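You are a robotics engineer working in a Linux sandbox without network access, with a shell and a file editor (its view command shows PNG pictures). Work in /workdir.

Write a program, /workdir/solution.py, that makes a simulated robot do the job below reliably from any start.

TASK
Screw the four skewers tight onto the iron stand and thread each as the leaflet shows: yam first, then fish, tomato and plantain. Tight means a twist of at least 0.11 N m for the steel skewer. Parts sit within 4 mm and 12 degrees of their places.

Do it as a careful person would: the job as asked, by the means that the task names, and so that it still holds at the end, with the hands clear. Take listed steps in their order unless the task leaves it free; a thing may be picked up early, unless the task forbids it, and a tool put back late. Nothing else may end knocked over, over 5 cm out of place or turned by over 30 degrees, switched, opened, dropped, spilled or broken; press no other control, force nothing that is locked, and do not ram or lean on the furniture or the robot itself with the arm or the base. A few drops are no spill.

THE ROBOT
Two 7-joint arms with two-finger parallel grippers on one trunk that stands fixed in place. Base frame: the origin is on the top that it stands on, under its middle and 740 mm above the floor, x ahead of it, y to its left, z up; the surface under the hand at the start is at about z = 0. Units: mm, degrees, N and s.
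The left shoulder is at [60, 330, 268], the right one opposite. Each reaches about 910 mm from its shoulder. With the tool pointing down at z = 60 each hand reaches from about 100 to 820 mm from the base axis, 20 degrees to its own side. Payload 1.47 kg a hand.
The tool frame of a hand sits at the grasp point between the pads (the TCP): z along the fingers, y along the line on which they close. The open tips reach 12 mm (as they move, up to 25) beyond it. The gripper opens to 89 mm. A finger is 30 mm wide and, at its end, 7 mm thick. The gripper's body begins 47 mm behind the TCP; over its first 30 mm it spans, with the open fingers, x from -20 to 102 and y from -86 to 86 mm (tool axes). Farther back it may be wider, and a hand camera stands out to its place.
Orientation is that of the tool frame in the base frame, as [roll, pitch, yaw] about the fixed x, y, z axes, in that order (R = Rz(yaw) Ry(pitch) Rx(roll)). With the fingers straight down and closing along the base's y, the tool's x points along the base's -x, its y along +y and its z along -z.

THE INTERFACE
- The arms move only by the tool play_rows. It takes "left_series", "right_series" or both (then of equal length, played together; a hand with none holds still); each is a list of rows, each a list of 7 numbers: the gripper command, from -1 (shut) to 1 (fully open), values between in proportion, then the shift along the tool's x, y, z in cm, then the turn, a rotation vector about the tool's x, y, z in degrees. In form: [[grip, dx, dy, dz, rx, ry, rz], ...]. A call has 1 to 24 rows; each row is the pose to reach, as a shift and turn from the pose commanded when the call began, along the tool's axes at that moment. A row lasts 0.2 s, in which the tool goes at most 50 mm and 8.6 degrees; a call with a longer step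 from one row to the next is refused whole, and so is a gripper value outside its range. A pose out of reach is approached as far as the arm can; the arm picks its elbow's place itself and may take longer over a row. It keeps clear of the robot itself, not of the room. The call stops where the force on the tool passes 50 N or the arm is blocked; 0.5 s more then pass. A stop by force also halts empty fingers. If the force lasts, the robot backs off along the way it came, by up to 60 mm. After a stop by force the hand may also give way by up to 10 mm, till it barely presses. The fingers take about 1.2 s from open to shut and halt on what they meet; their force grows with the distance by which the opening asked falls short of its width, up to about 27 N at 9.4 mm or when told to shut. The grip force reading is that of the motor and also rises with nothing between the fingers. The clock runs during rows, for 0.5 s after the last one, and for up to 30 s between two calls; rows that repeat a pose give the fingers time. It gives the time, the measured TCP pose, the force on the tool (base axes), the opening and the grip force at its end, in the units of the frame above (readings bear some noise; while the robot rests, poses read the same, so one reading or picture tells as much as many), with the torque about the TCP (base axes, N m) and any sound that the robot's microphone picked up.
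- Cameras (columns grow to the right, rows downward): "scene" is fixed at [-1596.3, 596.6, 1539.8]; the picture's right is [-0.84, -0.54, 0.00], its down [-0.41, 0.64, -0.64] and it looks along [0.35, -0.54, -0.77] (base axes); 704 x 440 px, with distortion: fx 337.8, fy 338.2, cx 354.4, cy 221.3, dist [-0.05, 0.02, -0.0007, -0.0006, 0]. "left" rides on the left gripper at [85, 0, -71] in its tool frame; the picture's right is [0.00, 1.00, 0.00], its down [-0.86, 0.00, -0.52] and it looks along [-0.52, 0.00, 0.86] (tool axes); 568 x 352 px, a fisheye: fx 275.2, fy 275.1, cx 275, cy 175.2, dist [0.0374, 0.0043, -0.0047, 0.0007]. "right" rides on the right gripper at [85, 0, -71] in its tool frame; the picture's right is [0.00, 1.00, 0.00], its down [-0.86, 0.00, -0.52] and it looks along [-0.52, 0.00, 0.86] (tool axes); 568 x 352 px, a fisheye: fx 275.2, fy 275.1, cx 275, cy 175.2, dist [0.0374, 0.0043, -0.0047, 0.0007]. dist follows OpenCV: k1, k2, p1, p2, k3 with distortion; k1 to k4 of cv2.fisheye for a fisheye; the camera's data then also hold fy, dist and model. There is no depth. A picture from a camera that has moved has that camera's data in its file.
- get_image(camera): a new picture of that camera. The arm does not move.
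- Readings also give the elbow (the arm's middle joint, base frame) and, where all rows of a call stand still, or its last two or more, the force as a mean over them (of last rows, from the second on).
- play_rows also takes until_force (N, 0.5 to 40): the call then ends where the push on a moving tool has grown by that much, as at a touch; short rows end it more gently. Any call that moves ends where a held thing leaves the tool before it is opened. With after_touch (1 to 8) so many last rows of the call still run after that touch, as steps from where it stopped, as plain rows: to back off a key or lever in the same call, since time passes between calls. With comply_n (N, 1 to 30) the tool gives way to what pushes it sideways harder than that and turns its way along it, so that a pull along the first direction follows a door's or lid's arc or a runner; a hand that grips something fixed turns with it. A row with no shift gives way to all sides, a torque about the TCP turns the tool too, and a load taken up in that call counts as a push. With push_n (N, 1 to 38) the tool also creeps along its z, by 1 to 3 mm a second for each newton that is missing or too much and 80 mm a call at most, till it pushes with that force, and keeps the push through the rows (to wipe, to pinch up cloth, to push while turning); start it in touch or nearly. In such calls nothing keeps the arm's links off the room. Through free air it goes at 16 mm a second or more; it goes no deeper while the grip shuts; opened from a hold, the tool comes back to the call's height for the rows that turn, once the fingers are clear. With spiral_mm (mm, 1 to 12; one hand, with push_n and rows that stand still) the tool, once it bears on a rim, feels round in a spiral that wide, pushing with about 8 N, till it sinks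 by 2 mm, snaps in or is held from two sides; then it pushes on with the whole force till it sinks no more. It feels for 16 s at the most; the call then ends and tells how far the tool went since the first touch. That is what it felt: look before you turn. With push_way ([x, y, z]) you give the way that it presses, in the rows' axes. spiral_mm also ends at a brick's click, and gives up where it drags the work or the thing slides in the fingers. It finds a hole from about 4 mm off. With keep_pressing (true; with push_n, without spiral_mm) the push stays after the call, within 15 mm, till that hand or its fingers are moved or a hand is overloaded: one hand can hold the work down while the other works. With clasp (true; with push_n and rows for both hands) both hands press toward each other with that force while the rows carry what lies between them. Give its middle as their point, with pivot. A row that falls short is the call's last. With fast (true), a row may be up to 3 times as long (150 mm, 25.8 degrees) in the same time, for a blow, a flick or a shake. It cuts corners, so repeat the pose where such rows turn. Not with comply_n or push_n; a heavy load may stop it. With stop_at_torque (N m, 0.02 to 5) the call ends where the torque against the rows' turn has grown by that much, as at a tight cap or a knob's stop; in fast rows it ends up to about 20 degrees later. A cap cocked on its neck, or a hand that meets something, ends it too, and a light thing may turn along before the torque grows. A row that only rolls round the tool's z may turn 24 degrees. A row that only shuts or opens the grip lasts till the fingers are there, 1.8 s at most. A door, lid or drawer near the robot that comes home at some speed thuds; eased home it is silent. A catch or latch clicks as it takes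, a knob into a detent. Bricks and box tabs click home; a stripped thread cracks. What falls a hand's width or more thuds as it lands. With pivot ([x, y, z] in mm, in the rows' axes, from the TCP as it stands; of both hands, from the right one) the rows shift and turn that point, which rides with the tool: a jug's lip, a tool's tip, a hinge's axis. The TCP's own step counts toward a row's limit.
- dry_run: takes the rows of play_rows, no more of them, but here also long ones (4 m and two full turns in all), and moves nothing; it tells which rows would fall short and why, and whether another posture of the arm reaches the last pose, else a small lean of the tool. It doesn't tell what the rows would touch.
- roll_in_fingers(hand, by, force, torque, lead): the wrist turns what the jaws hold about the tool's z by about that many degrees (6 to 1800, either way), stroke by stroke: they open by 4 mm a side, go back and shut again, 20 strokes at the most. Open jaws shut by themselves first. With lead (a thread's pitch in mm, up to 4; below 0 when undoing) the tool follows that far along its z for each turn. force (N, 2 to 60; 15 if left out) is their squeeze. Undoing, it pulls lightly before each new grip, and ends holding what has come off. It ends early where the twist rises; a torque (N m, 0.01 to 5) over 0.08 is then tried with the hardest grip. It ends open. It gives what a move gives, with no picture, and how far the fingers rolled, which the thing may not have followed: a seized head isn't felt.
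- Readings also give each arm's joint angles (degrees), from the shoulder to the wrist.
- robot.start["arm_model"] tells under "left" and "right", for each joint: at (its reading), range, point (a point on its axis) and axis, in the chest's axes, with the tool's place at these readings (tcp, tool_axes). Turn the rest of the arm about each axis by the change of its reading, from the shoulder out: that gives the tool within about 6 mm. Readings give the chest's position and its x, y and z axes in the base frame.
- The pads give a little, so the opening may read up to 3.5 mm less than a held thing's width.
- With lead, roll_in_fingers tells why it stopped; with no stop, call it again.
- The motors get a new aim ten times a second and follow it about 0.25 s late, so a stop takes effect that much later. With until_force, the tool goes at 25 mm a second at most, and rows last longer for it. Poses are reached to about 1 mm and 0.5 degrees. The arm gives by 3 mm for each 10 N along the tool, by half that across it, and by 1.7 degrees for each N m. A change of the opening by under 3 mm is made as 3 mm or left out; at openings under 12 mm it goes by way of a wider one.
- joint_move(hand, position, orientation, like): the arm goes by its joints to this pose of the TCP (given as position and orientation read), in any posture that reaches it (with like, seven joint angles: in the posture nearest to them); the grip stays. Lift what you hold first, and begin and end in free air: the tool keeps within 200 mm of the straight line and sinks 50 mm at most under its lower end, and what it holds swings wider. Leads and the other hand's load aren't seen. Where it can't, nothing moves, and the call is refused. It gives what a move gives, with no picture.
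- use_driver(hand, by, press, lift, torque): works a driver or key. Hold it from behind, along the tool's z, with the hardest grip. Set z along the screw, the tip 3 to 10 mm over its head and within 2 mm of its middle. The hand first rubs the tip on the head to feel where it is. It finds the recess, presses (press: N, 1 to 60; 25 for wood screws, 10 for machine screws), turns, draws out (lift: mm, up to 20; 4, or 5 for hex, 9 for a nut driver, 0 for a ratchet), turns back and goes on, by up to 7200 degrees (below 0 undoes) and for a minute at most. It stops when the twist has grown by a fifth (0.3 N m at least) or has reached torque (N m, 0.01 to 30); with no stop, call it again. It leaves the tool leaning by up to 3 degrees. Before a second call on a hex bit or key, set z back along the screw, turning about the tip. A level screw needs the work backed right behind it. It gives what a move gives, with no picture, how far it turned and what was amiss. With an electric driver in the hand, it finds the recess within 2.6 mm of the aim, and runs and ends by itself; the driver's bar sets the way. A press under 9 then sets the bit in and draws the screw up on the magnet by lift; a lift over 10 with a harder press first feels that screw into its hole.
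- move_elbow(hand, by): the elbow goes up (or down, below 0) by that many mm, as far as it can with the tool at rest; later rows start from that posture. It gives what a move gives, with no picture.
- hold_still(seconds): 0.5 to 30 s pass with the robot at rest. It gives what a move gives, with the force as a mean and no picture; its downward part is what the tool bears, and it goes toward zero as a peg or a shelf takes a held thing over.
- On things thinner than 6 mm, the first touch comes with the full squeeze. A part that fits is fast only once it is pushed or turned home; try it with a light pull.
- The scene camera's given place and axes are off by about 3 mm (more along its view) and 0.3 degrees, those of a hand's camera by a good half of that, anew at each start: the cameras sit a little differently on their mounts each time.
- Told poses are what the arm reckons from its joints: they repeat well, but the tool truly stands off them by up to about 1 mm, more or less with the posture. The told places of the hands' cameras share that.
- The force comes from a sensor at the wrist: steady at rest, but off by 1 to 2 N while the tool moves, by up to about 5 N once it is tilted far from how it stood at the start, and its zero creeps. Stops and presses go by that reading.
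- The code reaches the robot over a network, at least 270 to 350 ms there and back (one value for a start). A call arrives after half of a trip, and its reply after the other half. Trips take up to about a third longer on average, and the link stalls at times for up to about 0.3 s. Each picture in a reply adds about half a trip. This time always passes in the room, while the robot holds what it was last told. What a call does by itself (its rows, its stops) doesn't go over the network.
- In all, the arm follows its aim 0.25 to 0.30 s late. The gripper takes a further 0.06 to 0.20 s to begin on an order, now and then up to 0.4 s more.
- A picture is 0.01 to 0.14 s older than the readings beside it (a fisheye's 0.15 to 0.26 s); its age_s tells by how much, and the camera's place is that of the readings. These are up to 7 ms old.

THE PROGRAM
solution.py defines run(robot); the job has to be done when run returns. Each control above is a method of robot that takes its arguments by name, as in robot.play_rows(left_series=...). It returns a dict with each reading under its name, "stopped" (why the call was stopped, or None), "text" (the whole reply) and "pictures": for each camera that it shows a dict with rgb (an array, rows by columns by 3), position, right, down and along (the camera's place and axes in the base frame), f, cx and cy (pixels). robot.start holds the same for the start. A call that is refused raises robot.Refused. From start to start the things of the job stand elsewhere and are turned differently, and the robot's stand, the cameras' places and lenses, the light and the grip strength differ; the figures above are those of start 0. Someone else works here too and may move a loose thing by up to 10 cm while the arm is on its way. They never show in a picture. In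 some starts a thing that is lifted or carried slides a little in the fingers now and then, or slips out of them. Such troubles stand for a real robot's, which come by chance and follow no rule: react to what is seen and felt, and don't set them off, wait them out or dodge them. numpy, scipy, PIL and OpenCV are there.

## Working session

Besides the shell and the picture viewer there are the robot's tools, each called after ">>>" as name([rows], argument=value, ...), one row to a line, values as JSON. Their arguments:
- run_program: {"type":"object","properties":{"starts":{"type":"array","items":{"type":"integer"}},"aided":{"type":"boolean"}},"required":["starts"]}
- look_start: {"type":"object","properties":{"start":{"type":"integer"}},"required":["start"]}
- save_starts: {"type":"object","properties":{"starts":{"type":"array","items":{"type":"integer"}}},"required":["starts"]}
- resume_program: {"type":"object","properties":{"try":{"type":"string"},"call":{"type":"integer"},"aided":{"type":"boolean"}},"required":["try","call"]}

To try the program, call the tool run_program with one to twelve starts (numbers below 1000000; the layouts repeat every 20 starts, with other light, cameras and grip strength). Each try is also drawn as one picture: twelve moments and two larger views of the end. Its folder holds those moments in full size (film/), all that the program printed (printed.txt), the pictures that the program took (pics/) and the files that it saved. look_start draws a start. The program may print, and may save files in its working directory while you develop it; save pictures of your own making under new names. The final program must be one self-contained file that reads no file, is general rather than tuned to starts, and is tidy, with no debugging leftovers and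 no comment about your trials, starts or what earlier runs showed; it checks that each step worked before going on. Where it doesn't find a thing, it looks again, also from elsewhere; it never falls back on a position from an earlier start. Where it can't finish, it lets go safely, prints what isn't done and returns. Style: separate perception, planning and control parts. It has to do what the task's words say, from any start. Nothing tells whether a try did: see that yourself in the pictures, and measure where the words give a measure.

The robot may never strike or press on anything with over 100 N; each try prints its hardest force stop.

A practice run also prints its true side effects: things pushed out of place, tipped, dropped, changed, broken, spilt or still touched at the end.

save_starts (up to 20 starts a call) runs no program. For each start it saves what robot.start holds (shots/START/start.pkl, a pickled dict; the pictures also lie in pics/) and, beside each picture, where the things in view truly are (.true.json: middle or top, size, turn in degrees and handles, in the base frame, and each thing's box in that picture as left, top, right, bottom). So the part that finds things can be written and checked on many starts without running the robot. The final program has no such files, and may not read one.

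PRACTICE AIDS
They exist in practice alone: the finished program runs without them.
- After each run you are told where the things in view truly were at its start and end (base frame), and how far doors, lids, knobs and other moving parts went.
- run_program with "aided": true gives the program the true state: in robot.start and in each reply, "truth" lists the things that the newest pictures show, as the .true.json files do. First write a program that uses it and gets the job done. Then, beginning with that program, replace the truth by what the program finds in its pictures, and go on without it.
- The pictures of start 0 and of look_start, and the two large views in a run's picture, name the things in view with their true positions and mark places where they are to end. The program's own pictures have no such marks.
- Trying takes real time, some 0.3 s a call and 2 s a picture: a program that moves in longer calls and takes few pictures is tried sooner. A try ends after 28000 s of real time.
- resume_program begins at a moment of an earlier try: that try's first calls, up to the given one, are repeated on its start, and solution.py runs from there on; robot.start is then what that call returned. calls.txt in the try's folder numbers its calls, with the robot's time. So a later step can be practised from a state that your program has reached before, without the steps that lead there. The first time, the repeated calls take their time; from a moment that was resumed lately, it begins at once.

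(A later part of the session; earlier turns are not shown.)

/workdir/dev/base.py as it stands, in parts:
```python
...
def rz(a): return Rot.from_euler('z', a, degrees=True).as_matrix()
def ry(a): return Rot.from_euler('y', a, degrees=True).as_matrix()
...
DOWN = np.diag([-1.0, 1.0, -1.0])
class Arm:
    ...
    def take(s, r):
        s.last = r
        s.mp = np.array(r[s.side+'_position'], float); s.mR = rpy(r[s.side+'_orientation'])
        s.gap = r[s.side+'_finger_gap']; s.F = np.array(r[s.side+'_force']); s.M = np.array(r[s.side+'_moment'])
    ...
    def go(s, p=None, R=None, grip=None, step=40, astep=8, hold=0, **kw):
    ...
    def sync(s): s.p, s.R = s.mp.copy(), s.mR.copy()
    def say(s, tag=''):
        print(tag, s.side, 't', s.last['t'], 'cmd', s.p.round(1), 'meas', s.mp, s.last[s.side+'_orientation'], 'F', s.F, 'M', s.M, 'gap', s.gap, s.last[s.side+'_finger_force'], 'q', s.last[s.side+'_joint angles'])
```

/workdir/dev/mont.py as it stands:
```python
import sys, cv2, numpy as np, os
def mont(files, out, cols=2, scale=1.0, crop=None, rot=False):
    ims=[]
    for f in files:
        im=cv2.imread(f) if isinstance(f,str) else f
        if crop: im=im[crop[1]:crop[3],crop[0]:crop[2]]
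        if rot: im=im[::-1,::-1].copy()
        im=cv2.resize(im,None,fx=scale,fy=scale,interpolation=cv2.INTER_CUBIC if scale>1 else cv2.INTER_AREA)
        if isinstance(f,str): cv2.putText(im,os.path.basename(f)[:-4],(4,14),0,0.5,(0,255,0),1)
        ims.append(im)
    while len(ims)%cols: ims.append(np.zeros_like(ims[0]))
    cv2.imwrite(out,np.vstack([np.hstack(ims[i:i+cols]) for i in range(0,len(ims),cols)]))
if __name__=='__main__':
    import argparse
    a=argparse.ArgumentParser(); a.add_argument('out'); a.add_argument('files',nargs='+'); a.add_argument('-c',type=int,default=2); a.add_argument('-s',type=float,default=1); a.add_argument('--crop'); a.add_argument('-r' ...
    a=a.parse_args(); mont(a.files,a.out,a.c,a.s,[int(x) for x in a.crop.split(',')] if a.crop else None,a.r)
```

View /workdir/pics/m1.png

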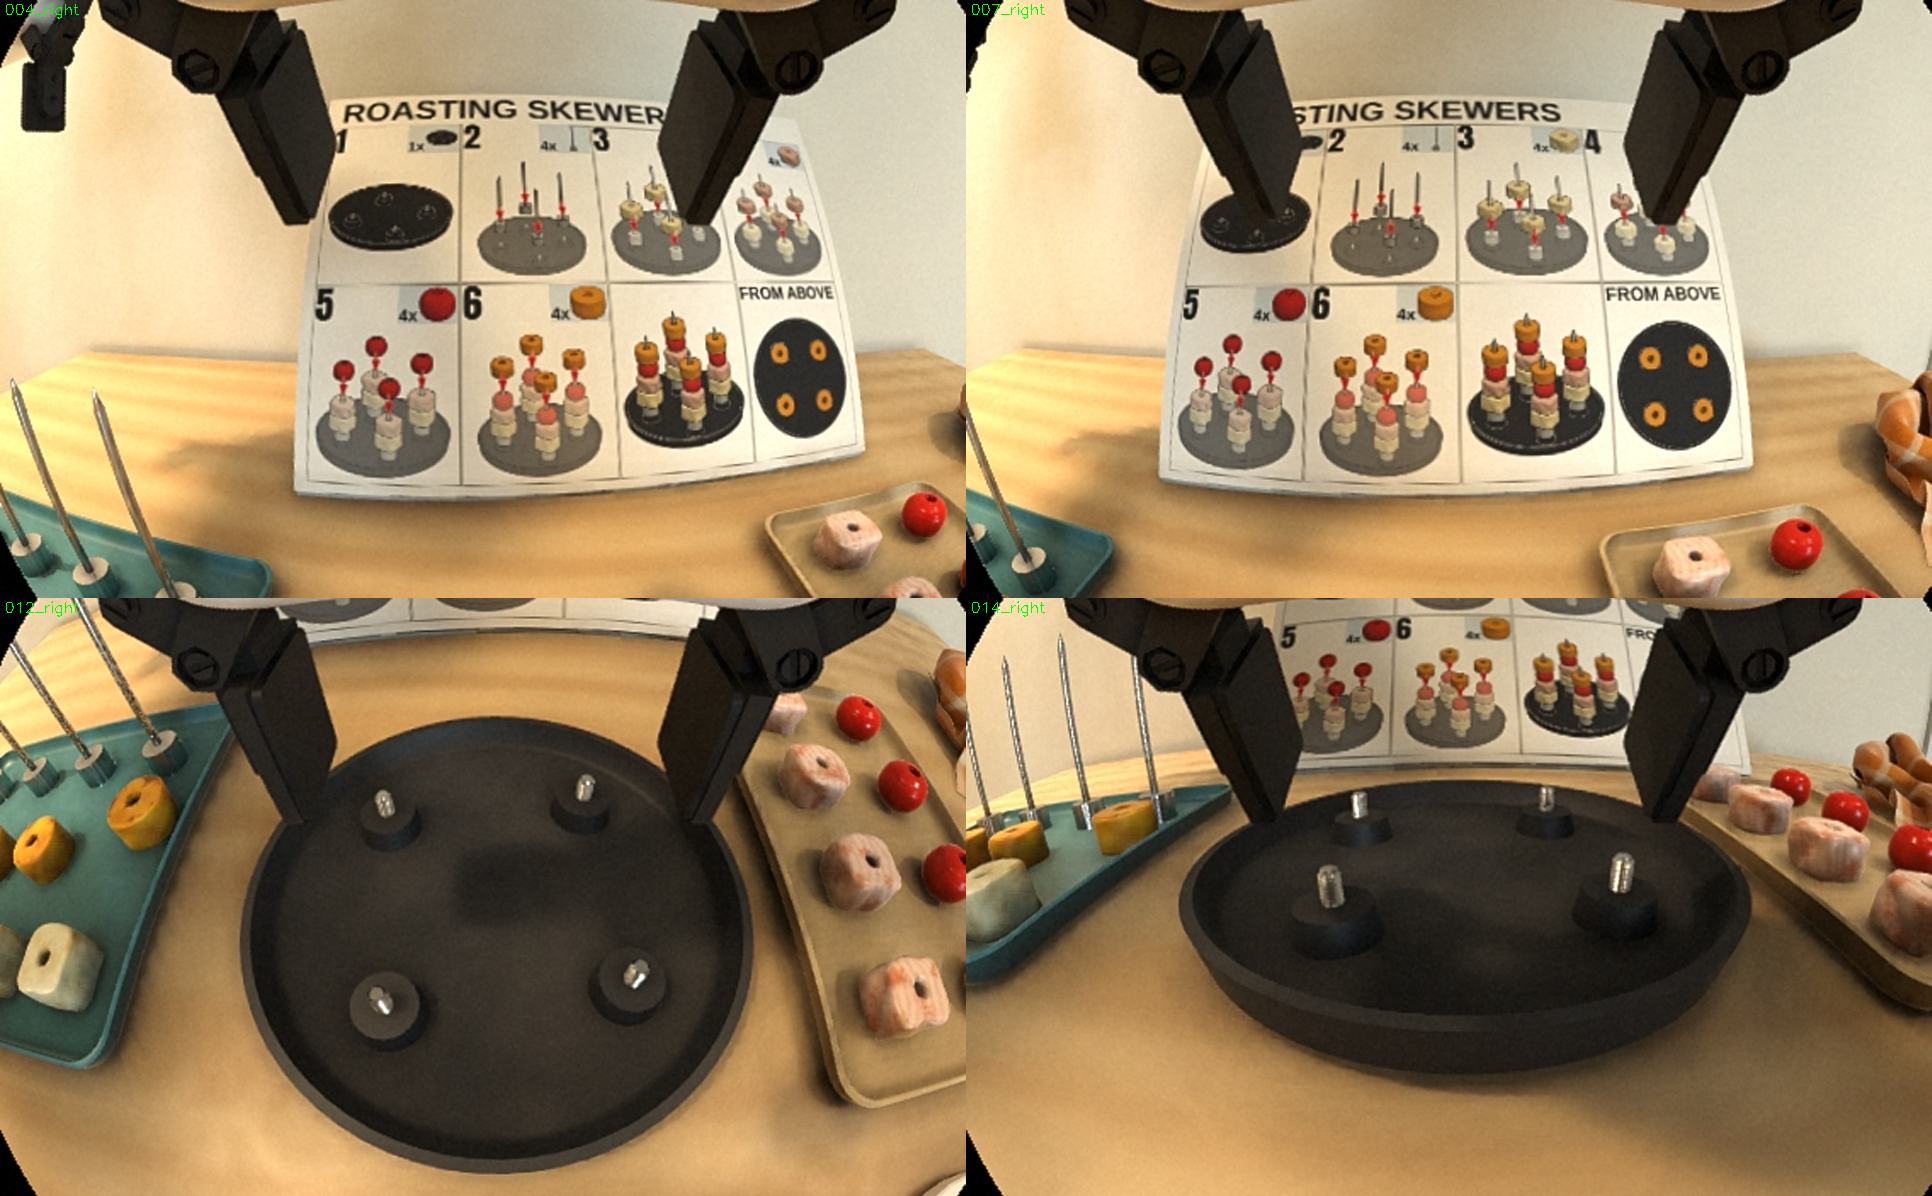

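View /workdir/pics/m2.png

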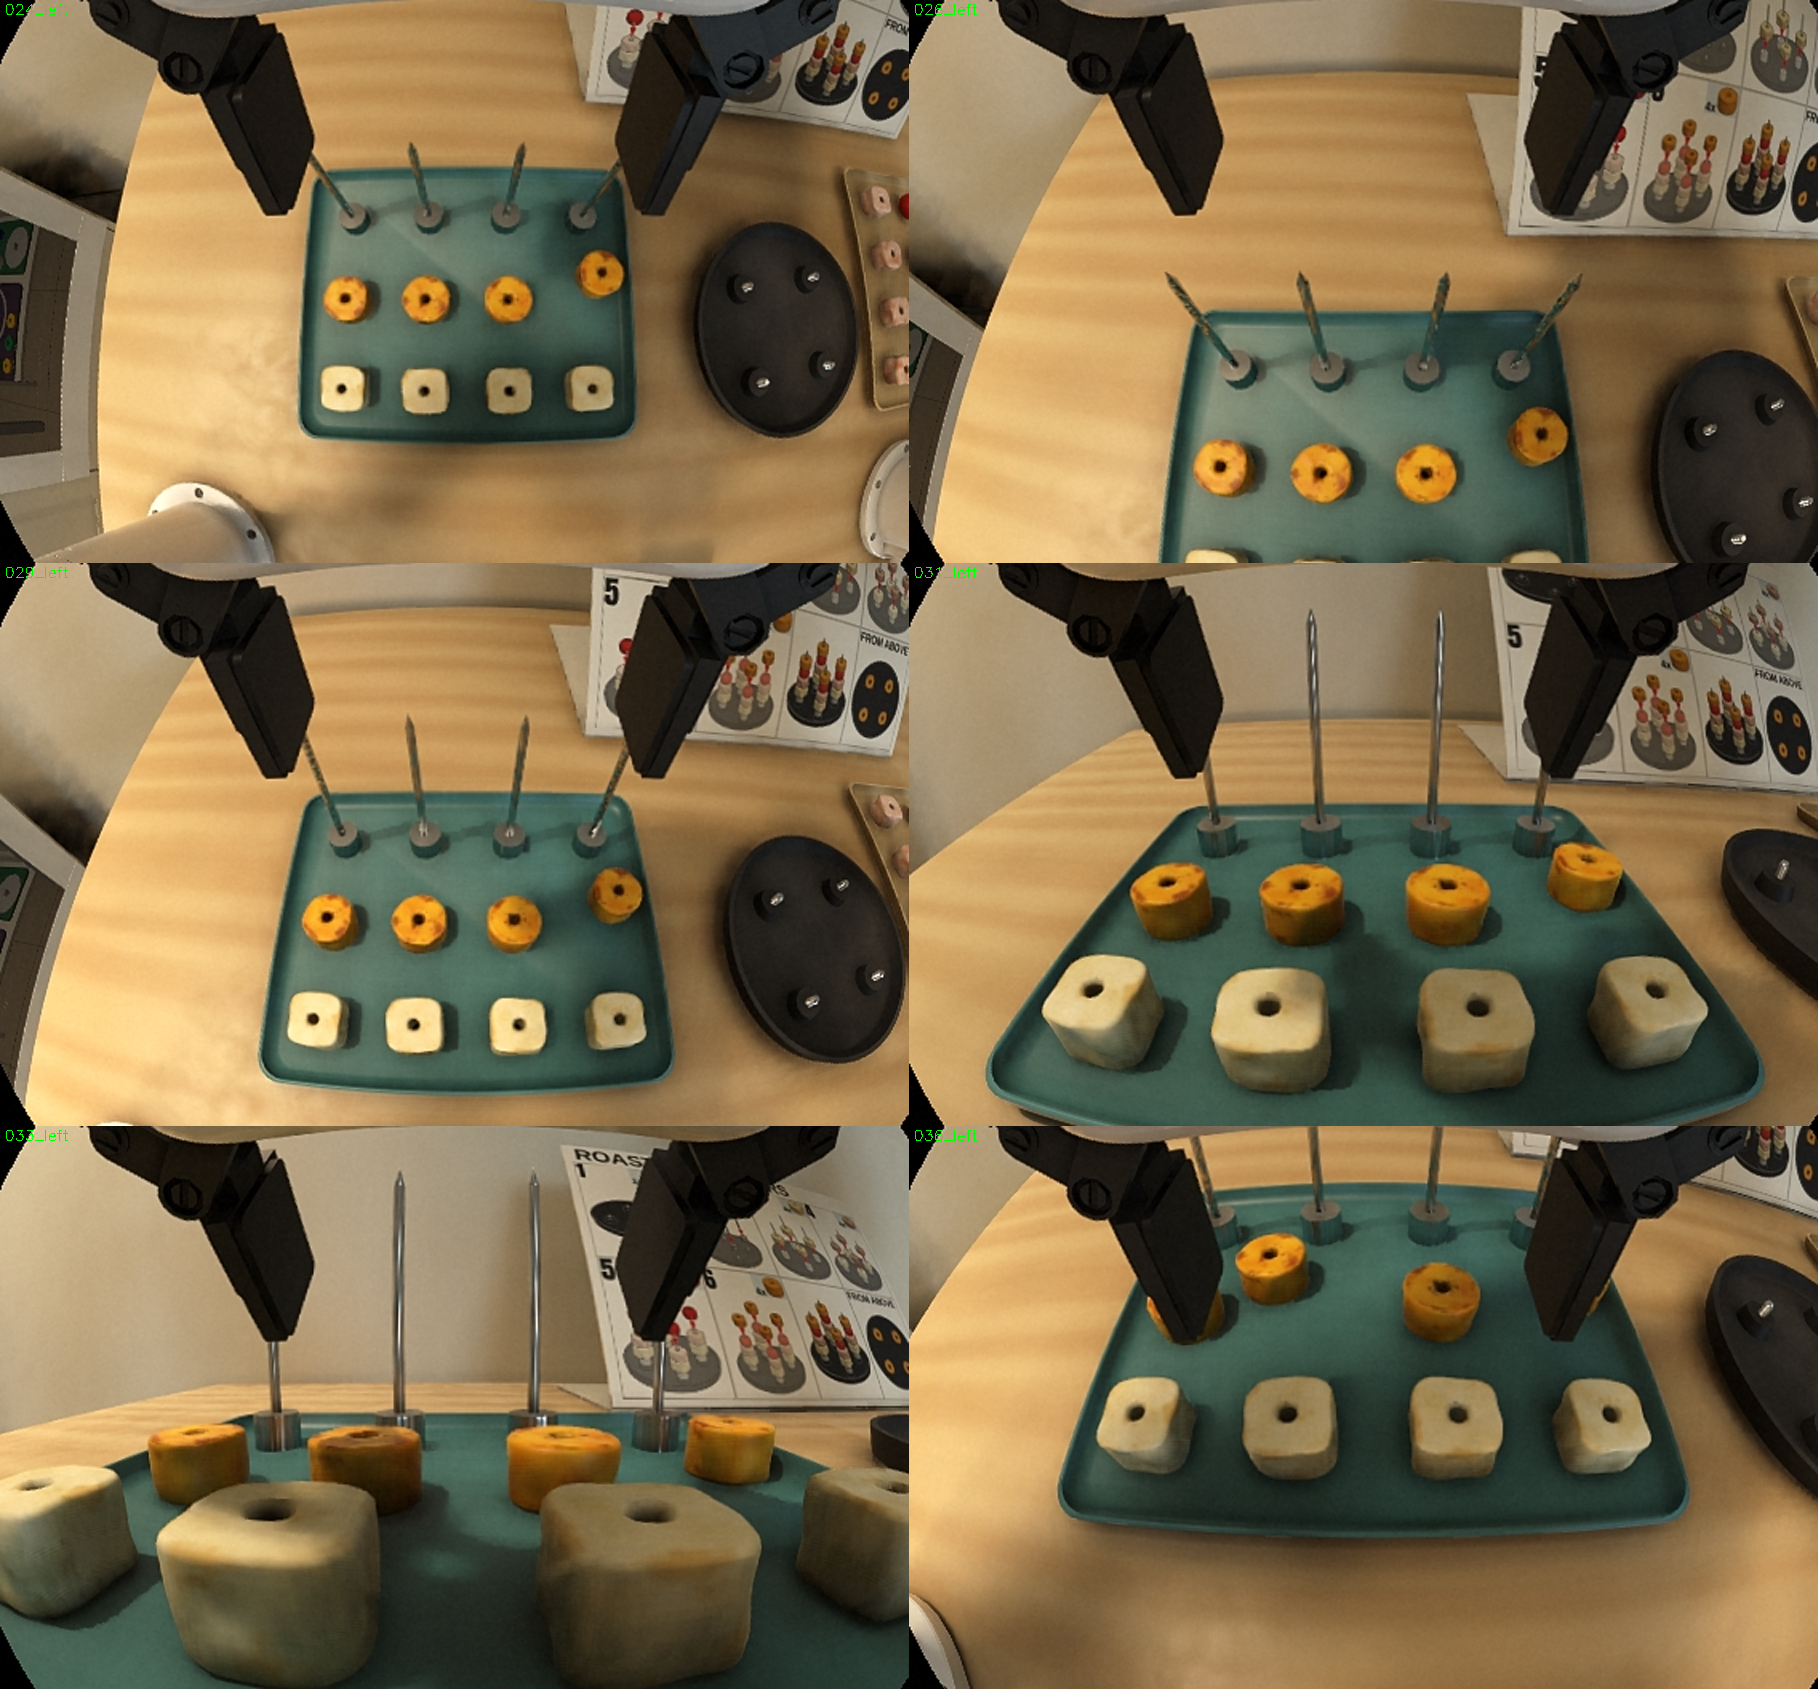

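```bash
cd /workdir; cat > dev/cam.py <<'EOF'
import numpy as np, cv2, json
class Cam:
    def __init__(s, d, rgb=None):
        s.c=np.array(d['position'],float); A=np.array([d['right'],d['down'],d['along']],float)
        u,_,vt=np.linalg.svd(A); s.A=u@vt
        s.f=np.array([d['f'],d['fy']]); s.o=np.array([d['cx'],d['cy']]); s.k=np.array(d['dist'],float); s.rgb=rgb if rgb is not None else d.get('rgb')
    def dis(s,t):
        t2=t*t; k=s.k; return t*(1+t2*(k[0]+t2*(k[1]+t2*(k[2]+t2*k[3]))))
    def proj(s,P):
        q=(np.asarray(P,float)-s.c)@s.A.T; r=np.hypot(q[...,0],q[...,1])+1e-12
        return q[...,:2]*(s.dis(np.arctan2(r,q[...,2]))/r)[...,None]*s.f+s.o
    def ray(s,uv):
        m=(np.asarray(uv,float)-s.o)/s.f; rd=np.hypot(m[...,0],m[...,1])+1e-12; t=rd.copy()
        for _ in range(12): t=t-(s.dis(t)-rd)/1.05
        return np.concatenate([m*(np.sin(t)/rd)[...,None],np.cos(t)[...,None]],-1)@s.A
    def onz(s,uv,z):
        d=s.ray(uv); return s.c+d*((z-s.c[2])/d[...,2])[...,None]
    def ortho(s,x0,x1,y0,y1,z,res):
        X,Y=np.meshgrid(np.arange(x0,x1,res),np.arange(y0,y1,res),indexing='ij')
        uv=s.proj(np.stack([X,Y,np.full_like(X,z)],-1)).astype(np.float32)
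        return cv2.remap(s.rgb,uv[...,0],uv[...,1],cv2.INTER_CUBIC)
    def plane(s,o,a,b,ra,rb,res):
        I,J=np.meshgrid(np.arange(*ra,res),np.arange(*rb,res),indexing='ij')
        uv=s.proj(np.array(o,float)+I[...,None]*np.array(a,float)+J[...,None]*np.array(b,float)).astype(np.float32)
        return cv2.remap(s.rgb,uv[...,0],uv[...,1],cv2.INTER_CUBIC)
def load(p):
    p=p[:-4] if p.endswith('.png') else p
    return Cam(json.load(open(p+'.json')), cv2.imread(p+'.png')[:,:,::-1].copy())
def tri(obs):
    A=np.zeros((3,3)); b=np.zeros(3)
    for c,uv in obs:
        d=c.ray(uv); M=np.eye(3)-np.outer(d,d); A+=M; b+=M@c.c
    P=np.linalg.solve(A,b); return P,[ (c.proj(P)-uv).round(1) for c,uv in obs]
def grid(im,res,a0,b0,step=10):
    im=im.copy()
    for i in range(im.shape[0]):
        v=a0+i*res
        if abs(v/step-round(v/step))*step<res/2+1e-9: im[i,:12]=(0,255,0); im[i,::8]=(0,255,0); cv2.putText(im,str(int(round(v))),(12,i+4),0,0.4,(0,255,0),1)
    for j in range(im.shape[1]):
        v=b0+j*res
        if abs(v/step-round(v/step))*step<res/2+1e-9: im[:12,j]=(0,255,0); im[::8,j]=(0,255,0); cv2.putText(im,str(int(round(v))),(j-10,24),0,0.4,(0,255,0),1)
    return im
EOF
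cat > dev/t1.py <<'EOF'
import sys; sys.path.insert(0,'dev')
from cam import *
P='runs/003_start0/pics/'
c={n:load(P+n) for n in ['024_left','026_left','029_left','031_left','033_left','012_right','014_right','009_right']}
def m2(x,y,col,row): return np.array([568-(x-col*909)/1.6-0.5,352-(y-row*563)/1.6-0.5])
print(tri([(c['024_left'],m2(523,143,0,0)),(c['026_left'],m2(1446,272,1,0)),(c['029_left'],m2(527,715,0,1)),(c['031_left'],m2(1440,610,1,1)),(c['033_left'],m2(533,1170,0,2))]))
print(tri([(c['024_left'],m2(411,143,0,0)),(c['026_left'],m2(1301,272,1,0)),(c['029_left'],m2(408,715,0,1)),(c['031_left'],m2(1311,608,1,1)),(c['033_left'],m2(400,1170,0,2))]))
def m1(x,y,col,row): return np.array([568-(x-col*966)/1.7-0.5,352-(y-row*598)/1.7-0.5])
for a,b in [((385,793),(1358,793)),((586,777),(1547,787)),((376,995),(1328,868)),((642,968),(1623,856))]:
    print(tri([(c['012_right'],m1(*a,0,1)),(c['014_right'],m1(*b,1,1))]))
a=grid(c['031_left'].plane([340,86,0],[0,0,-1],[0,1,0],(-140,5),(-25,25),0.15),0.15,-140,-25)
b=grid(c['033_left'].plane([340,86,0],[0,0,-1],[0,1,0],(-140,5),(-25,25),0.15),0.15,-140,-25)
cv2.imwrite('pics/t.png',np.hstack([a,b])[:,:,::-1])
EOF
python3 dev/t1.py
```

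```text
(array([336.01678543,  87.45337428, 125.5625614 ]), [array([0.2, 0.9]), array([-0.3, -0.8]), array([ 0.7, -0.4]), array([-0.4,  0.5]), array([-0.4, -0.2])])
(array([335.74780911, 144.98678591, 125.97438176]), [array([0.3, 0.7]), array([ 0.2, -0.7]), array([-0.1, -0.2]), array([-0.1, -0.3]), array([-0.2,  0.3])])
(array([ 282.37378342, -111.34780342,   25.03329994]), [array([ 1.2, -0.1]), array([-1.1, -0.1])])
(array([ 290.44940904, -188.60546628,   25.39226205]), [array([-0.1, -0. ]), array([ 0.1, -0. ])])
(array([ 203.37480481, -119.80530808,   25.93693655]), [array([ 0.2, -0. ]), array([-0.3, -0. ])])
(array([ 211.75520082, -196.94396522,   25.95191656]), [array([0.7, 0.1]), array([-0.8,  0.1])])
```

View /workdir/pics/t.png

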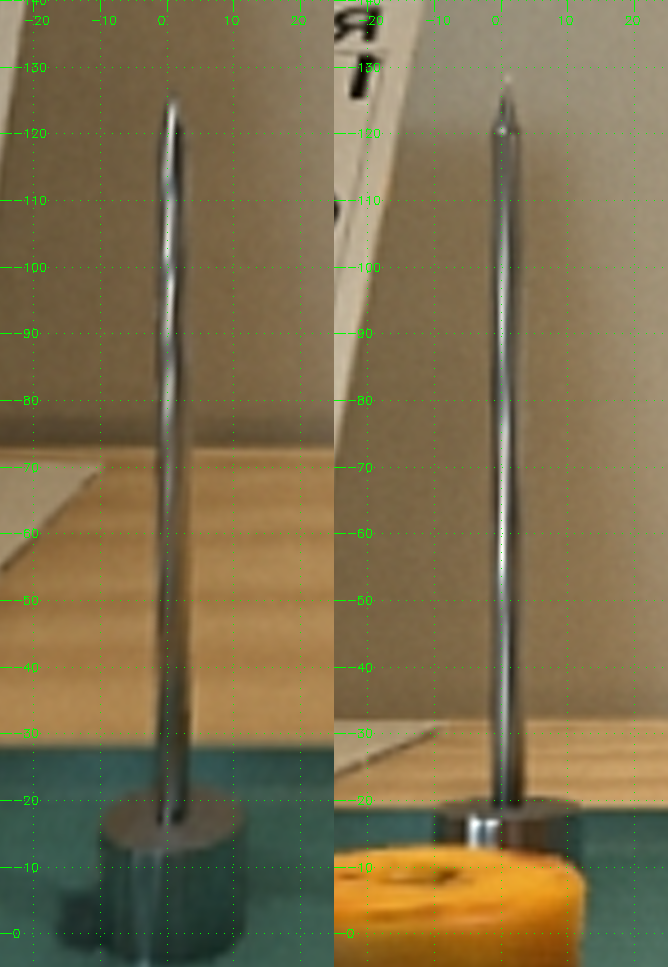

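```bash
cd /workdir; cat > dev/explore2.py <<'EOF'
def G(mm): return mm/89*2-1
def run(robot):
    L, R = Arm(robot, 'left'), Arm(robot, 'right')
    def shot(a, tag):
        r = robot.get_image(camera=a.side); print('PIC', tag); return r
    L.go([330, 40, 220], DOWN)
    R.go([330, -130, 290], rz(90) @ ry(-59) @ DOWN); R.say()
    for g in (89, 40, 0):
        L.go(grip=G(g), hold=3); L.say(g); shot(R, 'side %d' % g)
    L.go(R=rz(-90) @ DOWN); L.say()
    for g in (0, 15, 30, 45, 89):
        L.go(grip=G(g), hold=3); L.say(g); shot(R, 'front %d' % g); shot(L, 'own')
    L.go([337, 28, 170], DOWN, grip=G(30)); L.say()
    R.go([337, -130, 140], rz(90) @ ry(-45) @ DOWN); R.say()
    shot(L, 'above'); shot(R, 'above')
    L.go([337, 28, 110]); L.say()
    shot(L, 'around'); shot(R, 'around')
    L.go(grip=-1, hold=3); L.say('shut')
    shot(L, 'shut'); shot(R, 'shut')
    L.go([337, 28, 160]); L.say('lifted')
    shot(L, 'lift'); shot(R, 'lift')
EOF
cat dev/base.py dev/explore2.py > solution.py
```

```text
(no output)
```

>>> run_program(starts=[0])

```text
start 0: the program ran to its end; ended at 44 s after 37 calls; force stops 0; side effects: roast skewer3 is still touched; picture: runs/004_start0/film.png
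truly, at the start (base frame, mm): iron skewer stand middle [247.0, -154.0, 13.0], turned -84.0 degrees; yam chunk middle [209.0, 202.0, 15.0], turned -90.0 degrees; fish chunk middle [198.0, -312.0, 15.0], turned -90.0 degrees; cherry tomato middle [198.0, -378.0, 17.0], turned -90.0 degrees; plantain chunk middle [273.0, 202.0, 14.0], turned -90.0 degrees; yam chunk middle [209.0, 144.0, 15.0], turned -90.0 degrees; fish chunk middle [256.0, -312.0, 15.0], turned -90.0 degrees; cherry tomato middle [256.0, -378.0, 17.0], turned -90.0 degrees; plantain chunk middle [273.0, 144.0, 14.0], turned -90.0 degrees; yam chunk middle [209.0, 86.0, 15.0], turned -90.0 degrees; fish chunk middle [314.0, -312.0, 15.0], turned -90.0 degrees; cherry tomato middle [314.0, -378.0, 17.0], turned -90.0 degrees; plantain chunk middle [273.0, 86.0, 14.0], turned -90.0 degrees; yam chunk middle [209.0, 28.0, 15.0], turned -90.0 degrees; fish chunk middle [372.0, -312.0, 15.0], turned -90.0 degrees; cherry tomato middle [372.0, -378.0, 17.0], turned -90.0 degrees
truly, at the end (base frame, mm): iron skewer stand middle [247.0, -154.0, 13.0], turned -84.0 degrees; yam chunk middle [209.0, 202.0, 15.0], turned -90.0 degrees; fish chunk middle [198.0, -312.0, 15.0], turned -90.0 degrees; plantain chunk middle [273.0, 202.0, 14.0], turned -90.0 degrees; yam chunk middle [209.0, 144.0, 15.0], turned -90.0 degrees; fish chunk middle [256.0, -312.0, 15.0], turned -90.0 degrees; cherry tomato middle [256.0, -378.0, 17.0], turned -90.0 degrees; plantain chunk middle [273.0, 144.0, 14.0], turned -90.0 degrees; yam chunk middle [209.0, 86.0, 15.0], turned -90.0 degrees; fish chunk middle [314.0, -312.0, 15.0], turned -90.0 degrees; cherry tomato middle [314.0, -378.0, 17.0], turned -90.0 degrees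; plantain chunk middle [273.0, 86.0, 14.0], turned -90.0 degrees; yam chunk middle [209.0, 28.0, 15.0], turned -90.0 degrees; fish chunk middle [372.0, -312.0, 15.0], turned -90.0 degrees; cherry tomato middle [372.0, -378.0, 17.0], turned -90.0 degrees; plantain chunk middle [292.0, 17.0, 14.0], turned -78.0 degrees
-0.01] gap 39.6 0.1 q [47.3, -13.5, -0.2, 132.5, -0.1, 61.0, -132.9]
PIC side 40
0 left t 12.5 cmd [330.  40. 220.] meas [329.5  40.  219.9] [-180.0, 0.0, 180.0] F [ 0.2  0.  -0.3] M [ 0.    0.03 -0.01] gap 0.0 21.8 q [47.3, -13.5, -0.2, 132.5, -0.1, 61.0, -132.9]
PIC side 0
 left t 16.3 cmd [330.  40. 220.] meas [329.8  40.3 219.3] [179.9, -0.1, 89.8] F [ 0.  -0.3  0. ] M [0.05 0.   0.  ] gap 0.0 22.1 q [141.7, -69.1, -65.4, 127.0, -58.7, 95.6, -175.4]
0 left t 18.0 cmd [330.  40. 220.] meas [329.8  40.4 219.9] [179.9, -0.1, 89.9] F [ 0.2 -0.2  0.1] M [0.04 0.02 0.  ] gap 0.0 21.5 q [141.7, -68.9, -65.4, 126.9, -58.6, 95.6, -175.3]
PIC front 0
PIC own
15 left t 20.9 cmd [330.  40. 220.] meas [329.8  40.4 219.8] [179.9, -0.1, 89.9] F [ 0.1 -0.3  0. ] M [0.06 0.01 0.01] gap 14.8 0.1 q [141.7, -68.9, -65.4, 126.9, -58.6, 95.6, -175.3]
PIC front 15
PIC own
30 left t 23.9 cmd [330.  40. 220.] meas [329.8  40.4 219.8] [179.9, -0.1, 89.9] F [ 0.2 -0.3  0. ] M [0.05 0.03 0.01] gap 30.1 0.1 q [141.7, -68.9, -65.4, 126.9, -58.6, 95.6, -175.3]
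PIC front 30
PIC own
45 left t 27.0 cmd [330.  40. 220.] meas [329.8  40.4 219.8] [179.9, -0.1, 89.9] F [ 0.3 -0.2  0. ] M [0.04 0.04 0.  ] gap 44.8 0.0 q [141.7, -68.9, -65.4, 126.9, -58.6, 95.6, -175.3]
PIC front 45
PIC own
89 left t 30.3 cmd [330.  40. 220.] meas [329.8  40.4 219.7] [179.9, -0.1, 89.9] F [ 0.2 -0.3  0. ] M [0.06 0.03 0.  ] gap 88.7 0.1 q [141.7, -69.0, -65.4, 126.9, -58.6, 95.5, -175.3]
PIC front 89
PIC own
 left t 34.5 cmd [337.  28. 170.] meas [336.3  27.9 169.7] [180.0, 0.2, 180.0] F [ 0.6  0.1 -0.2] M [ 0.01  0.08 -0.01] gap 29.5 0.0 q [137.4, -52.7, -75.8, 130.8, -53.0, 75.6, -91.8]
 right t 35.6 cmd [ 337. -130.  140.] meas [ 335.9 -127.   282.7] [169.3, 48.1, -113.2] F [ 0.1  0.2 -0.1] M [-0.03  0.06 -0.04] gap 88.7 0.1 q [100.2, -115.3, -58.3, 155.9, -66.6, 76.9, -175.7]
PIC above
PIC above
 left t 37.8 cmd [337.  28. 110.] meas [336.7  28.8 109.4] [-180.0, 0.2, 179.9] F [ 0.7  0.  -0.2] M [0.02 0.09 0.  ] gap 29.5 0.0 q [140.4, -53.7, -85.1, 134.4, -59.9, 68.6, -89.5]
PIC around
PIC around
shut left t 41.1 cmd [337.  28. 110.] meas [336.7  28.6 109.7] [-179.8, 0.2, 179.8] F [ 0.4 -0.3 -0.1] M [-0.02  0.06  0.  ] gap 4.9 25.6 q [140.3, -53.8, -85.0, 134.6, -60.0, 68.5, -89.5]
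PIC shut
PIC shut
lifted left t 43.3 cmd [337.  28. 160.] meas [336.8  28.5 160.2] [-179.9, 0.2, 179.8] F [ 0.1  0.1 -0.4] M [-0.01  0.01 -0.01] gap 4.9 25.8 q [137.6, -53.3, -77.0, 131.6, -54.3, 74.8, -91.5]
PIC lift
PIC lift
```

```bash
cd /workdir; P=runs/004_start0/pics; head -5 runs/004_start0/printed.txt; ls $P/*.png | xargs -n1 basename | tr '\n' ' '; python3 dev/mont.py pics/m1.png $(ls $P/*_right.png | sed -n 2,9p) -c 3 -s 1.15 -r; python3 dev/mont.py pics/m2.png $(ls $P/*_left.png | sed -n 2,10p) -c 3 -s 1.15 -r
```

```text
 right t 5.1 cmd [ 330. -130.  290.] meas [ 337.4 -126.5  294.6] [168.9, 49.3, -113.3] F [0. 0. 0.] M [-0.01  0.04 -0.06] gap 88.7 0.1 q [101.4, -115.4, -56.7, 155.0, -65.8, 76.6, -175.5]
89 left t 6.7 cmd [330.  40. 220.] meas [329.5  40.  220. ] [-180.0, 0.0, 180.0] F [ 0.2  0.1 -0.3] M [0.   0.03 0.  ] gap 88.7 0.1 q [47.3, -13.5, -0.2, 132.5, -0.1, 61.0, -132.9]
PIC side 89
40 left t 9.5 cmd [330.  40. 220.] meas [329.5  40.  219.9] [-180.0, 0.0, 180.0] F [ 0.3  0.  -0.3] M [ 0.01  0.04 -0.01] gap 39.6 0.1 q [47.3, -13.5, -0.2, 132.5, -0.1, 61.0, -132.9]
PIC side 40
000_left.png 000_right.png 000_scene.png 005_right.png 007_right.png 010_right.png 014_right.png 015_left.png 017_right.png 018_left.png 021_right.png 022_left.png 024_right.png 025_left.png 028_right.png 029_left.png 033_left.png 034_right.png 036_left.png 037_right.png 040_left.png 041_right.png 043_left.png 044_right.png 
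```

View /workdir/pics/m1.png

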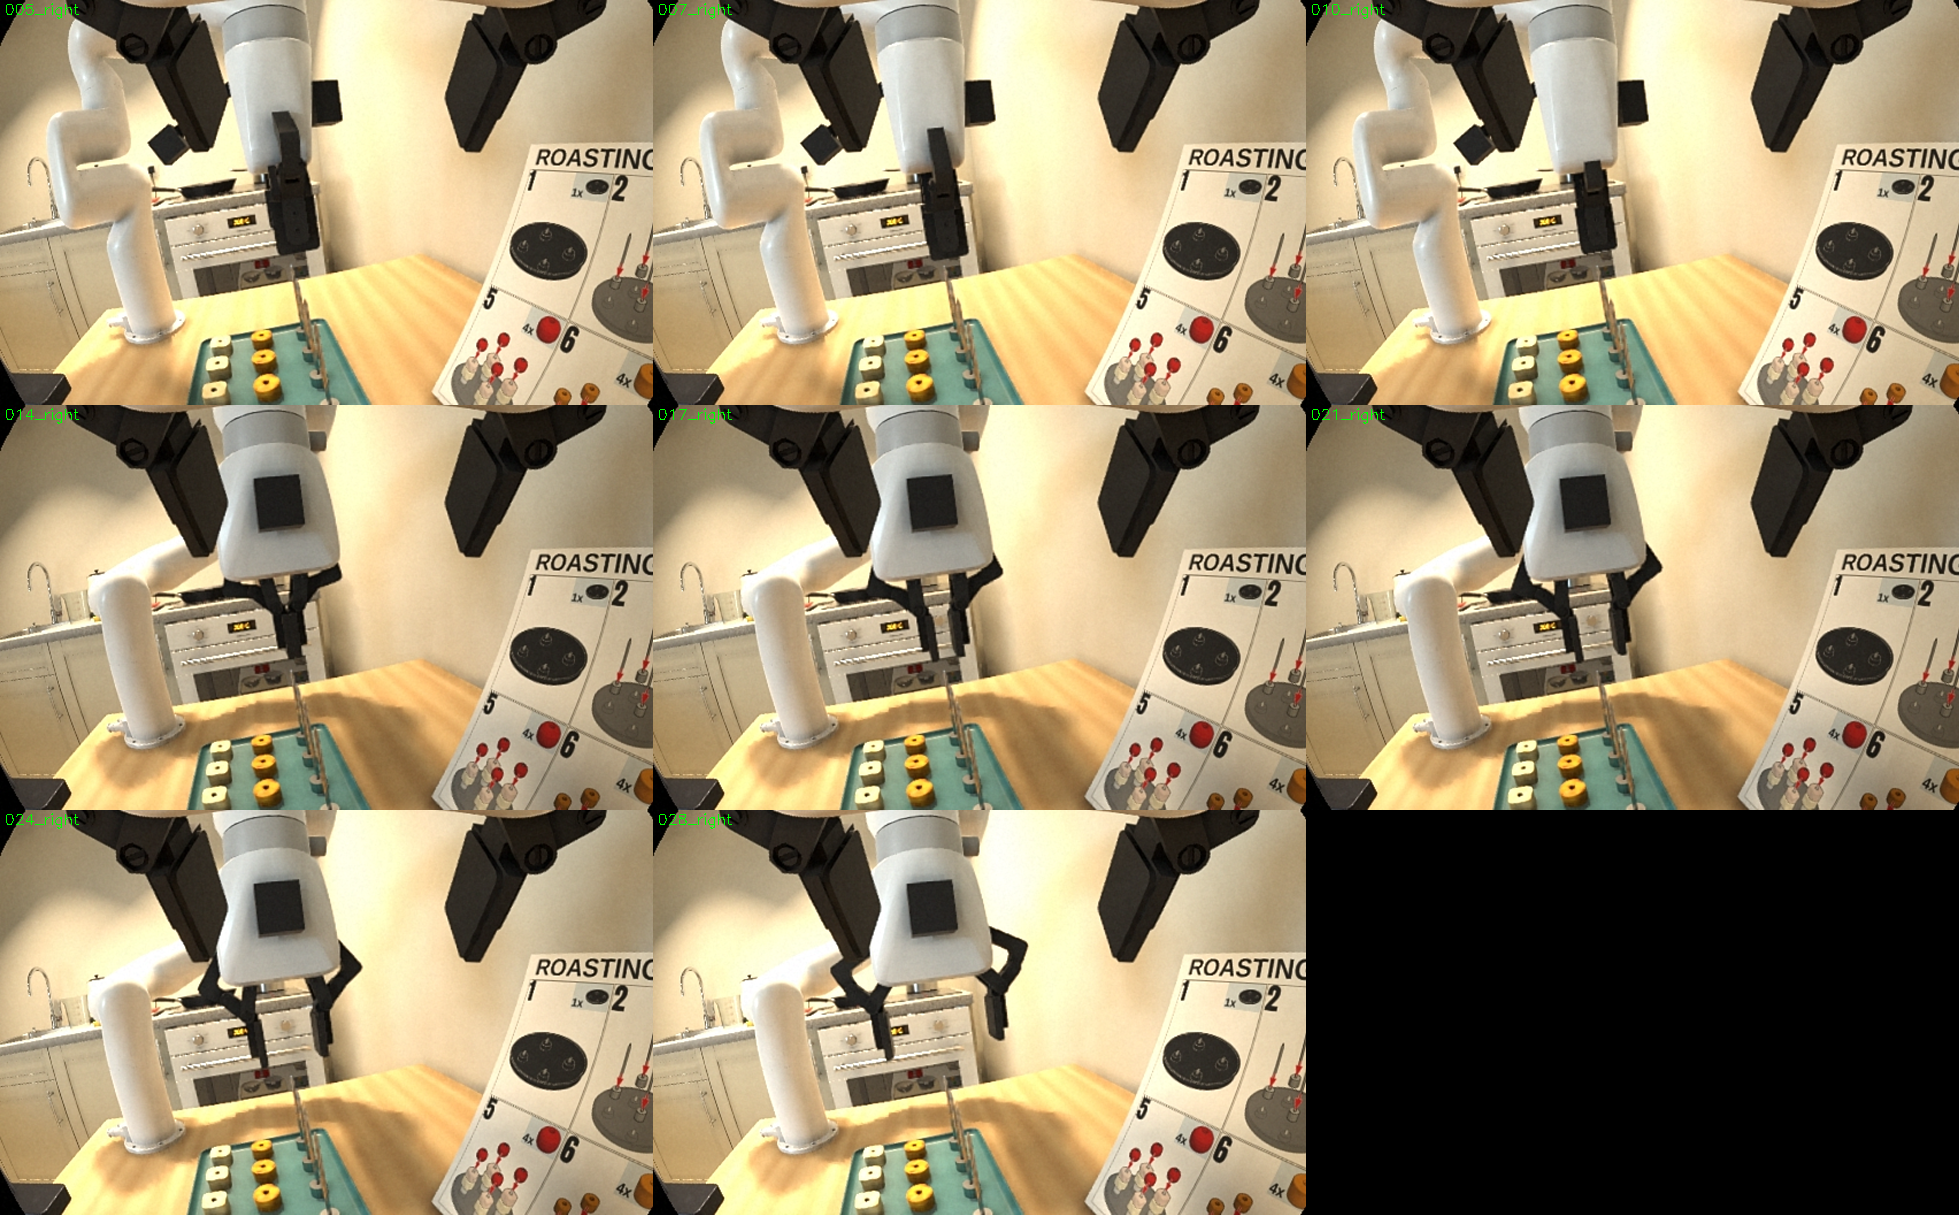

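View /workdir/pics/m2.png

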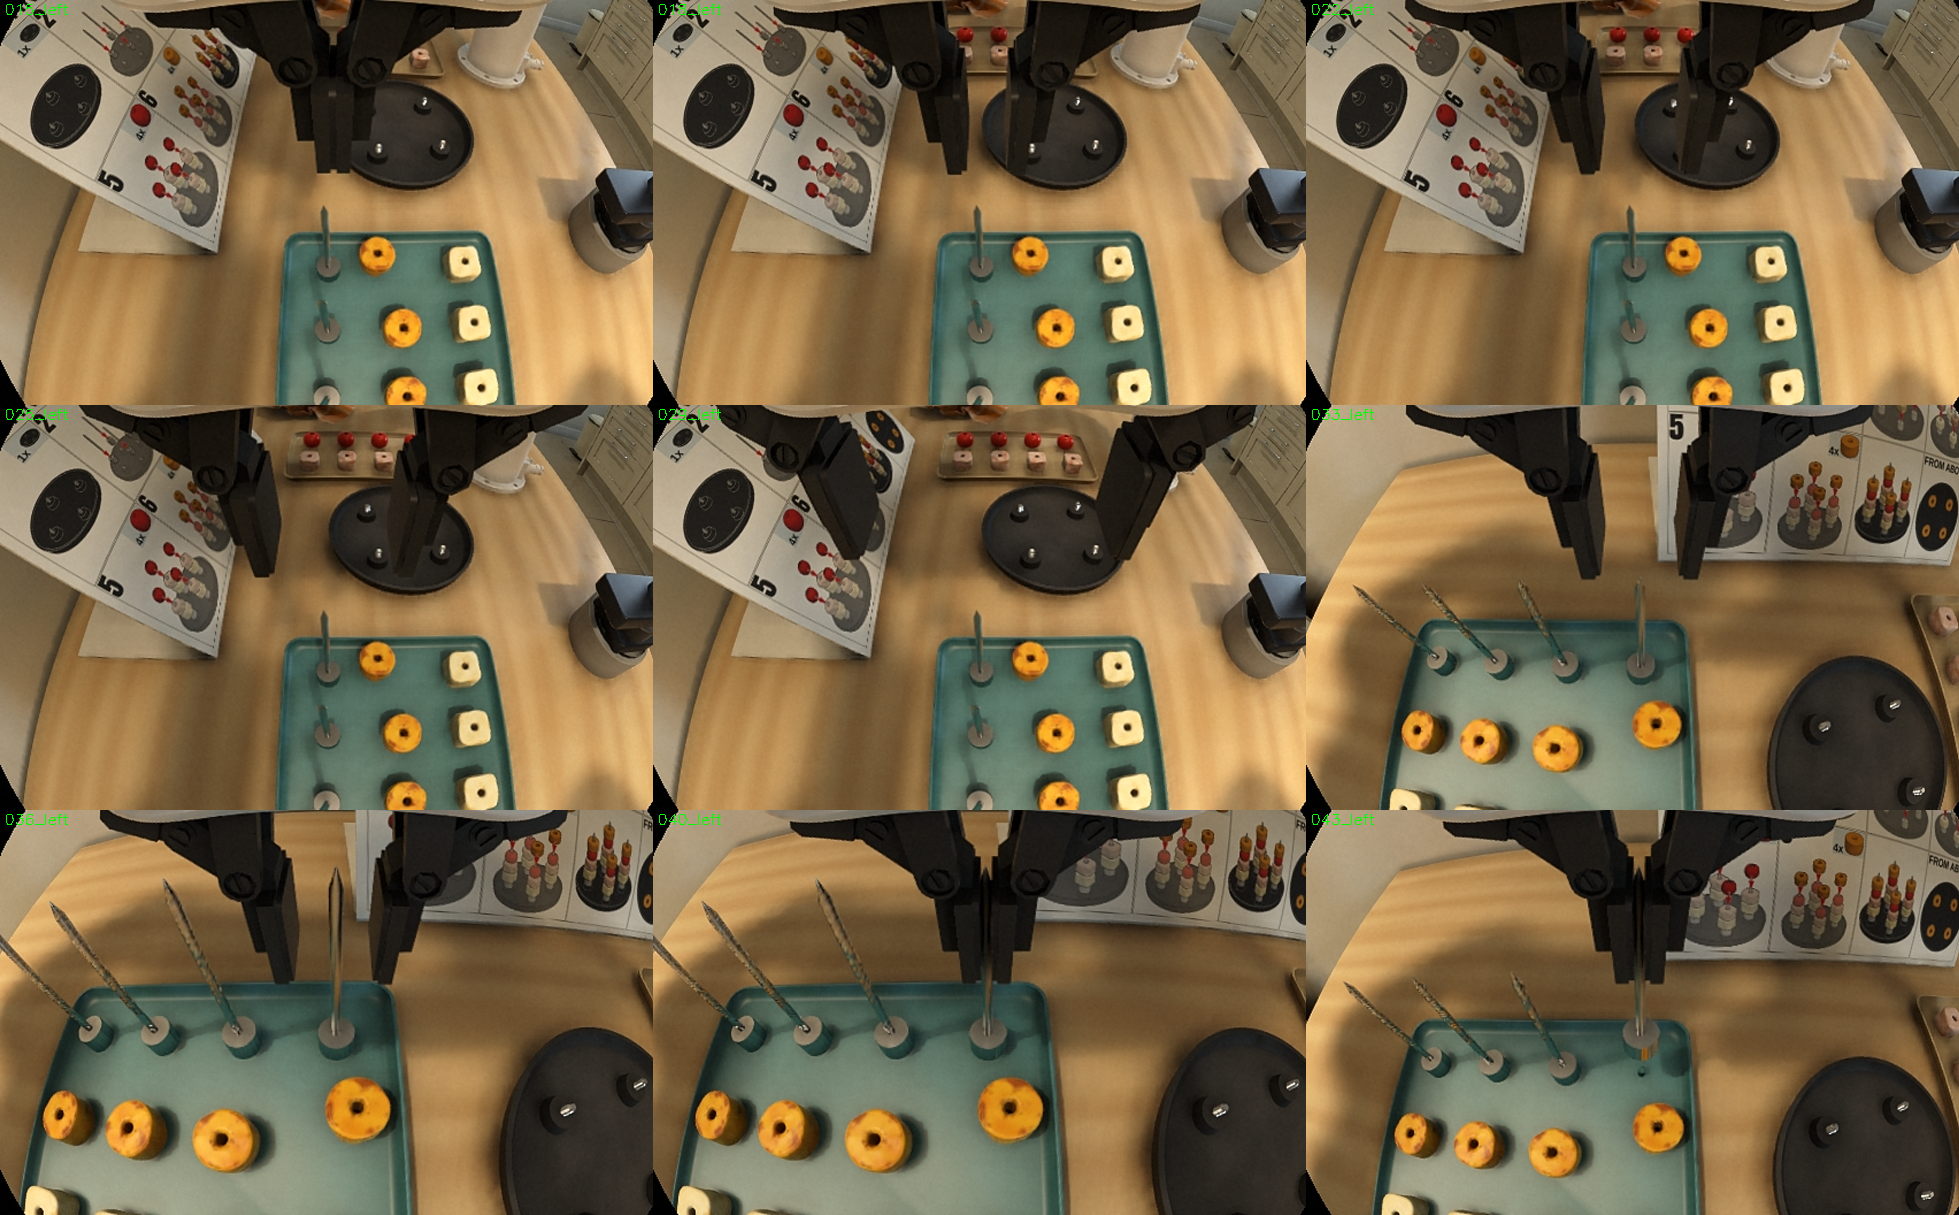

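```bash
cd /workdir; cat > dev/explore3.py <<'EOF'
def G(mm): return mm/89*2-1
def run(robot):
    L, R = Arm(robot, 'left'), Arm(robot, 'right')
    def shot(a, tag):
        r = robot.get_image(camera=a.side); print('PIC', tag); return r
    def short(r): print('   TEXT', [l for l in r['text'].split('\n') if not l.startswith(('left_', 'right_', 'chest', 't:'))], [ (k,r[k]) for k in r if not k.startswith(('left_', 'right_', 'chest', 'text'))])
    R.go([290, -330, 250], DOWN)
    o = Rot.from_matrix(rz(90) @ ry(-25) @ DOWN).as_euler('xyz', degrees=True)
    r = robot.joint_move(hand='right', position=[290, -300, 230], orientation=list(o)); R.take(r); R.sync(); R.say(); short(r)
    R.go([290, -270, 90], rz(90) @ ry(-25) @ DOWN); R.say()
    L.go([337, 28, 180], DOWN, grip=G(30)); L.say()
    L.go([337, 28, 100]); L.say()
    L.go(grip=-1, hold=1); L.say('shut')
    L.go([337, 28, 160]); L.say('lifted')
    L.go([289.7, -188.6, 160]); L.go([289.7, -188.6, 127], hold=2); L.say('over')
    shot(L, 'over'); shot(R, 'over')
    r = L.go([289.7, -188.6, 108], step=2, until_force=3); L.say('touch'); short(r)
    shot(L, 'touch'); shot(R, 'touch')
    r = robot.play_rows(left_series=[[-1,0,0,0,0,0,0]]*3, push_n=6, spiral_mm=4); L.take(r); L.sync(); L.say('spiral'); short(r)
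    shot(R, 'spiral')
    for i in range(4):
        r = robot.roll_in_fingers(hand='left', by=720, force=20, torque=0.15, lead=1.0); L.take(r); L.sync(); L.say('roll'); short(r)
        shot(R, 'roll')
EOF
cat dev/base.py dev/explore3.py > solution.py
```

```text
(no output)
```

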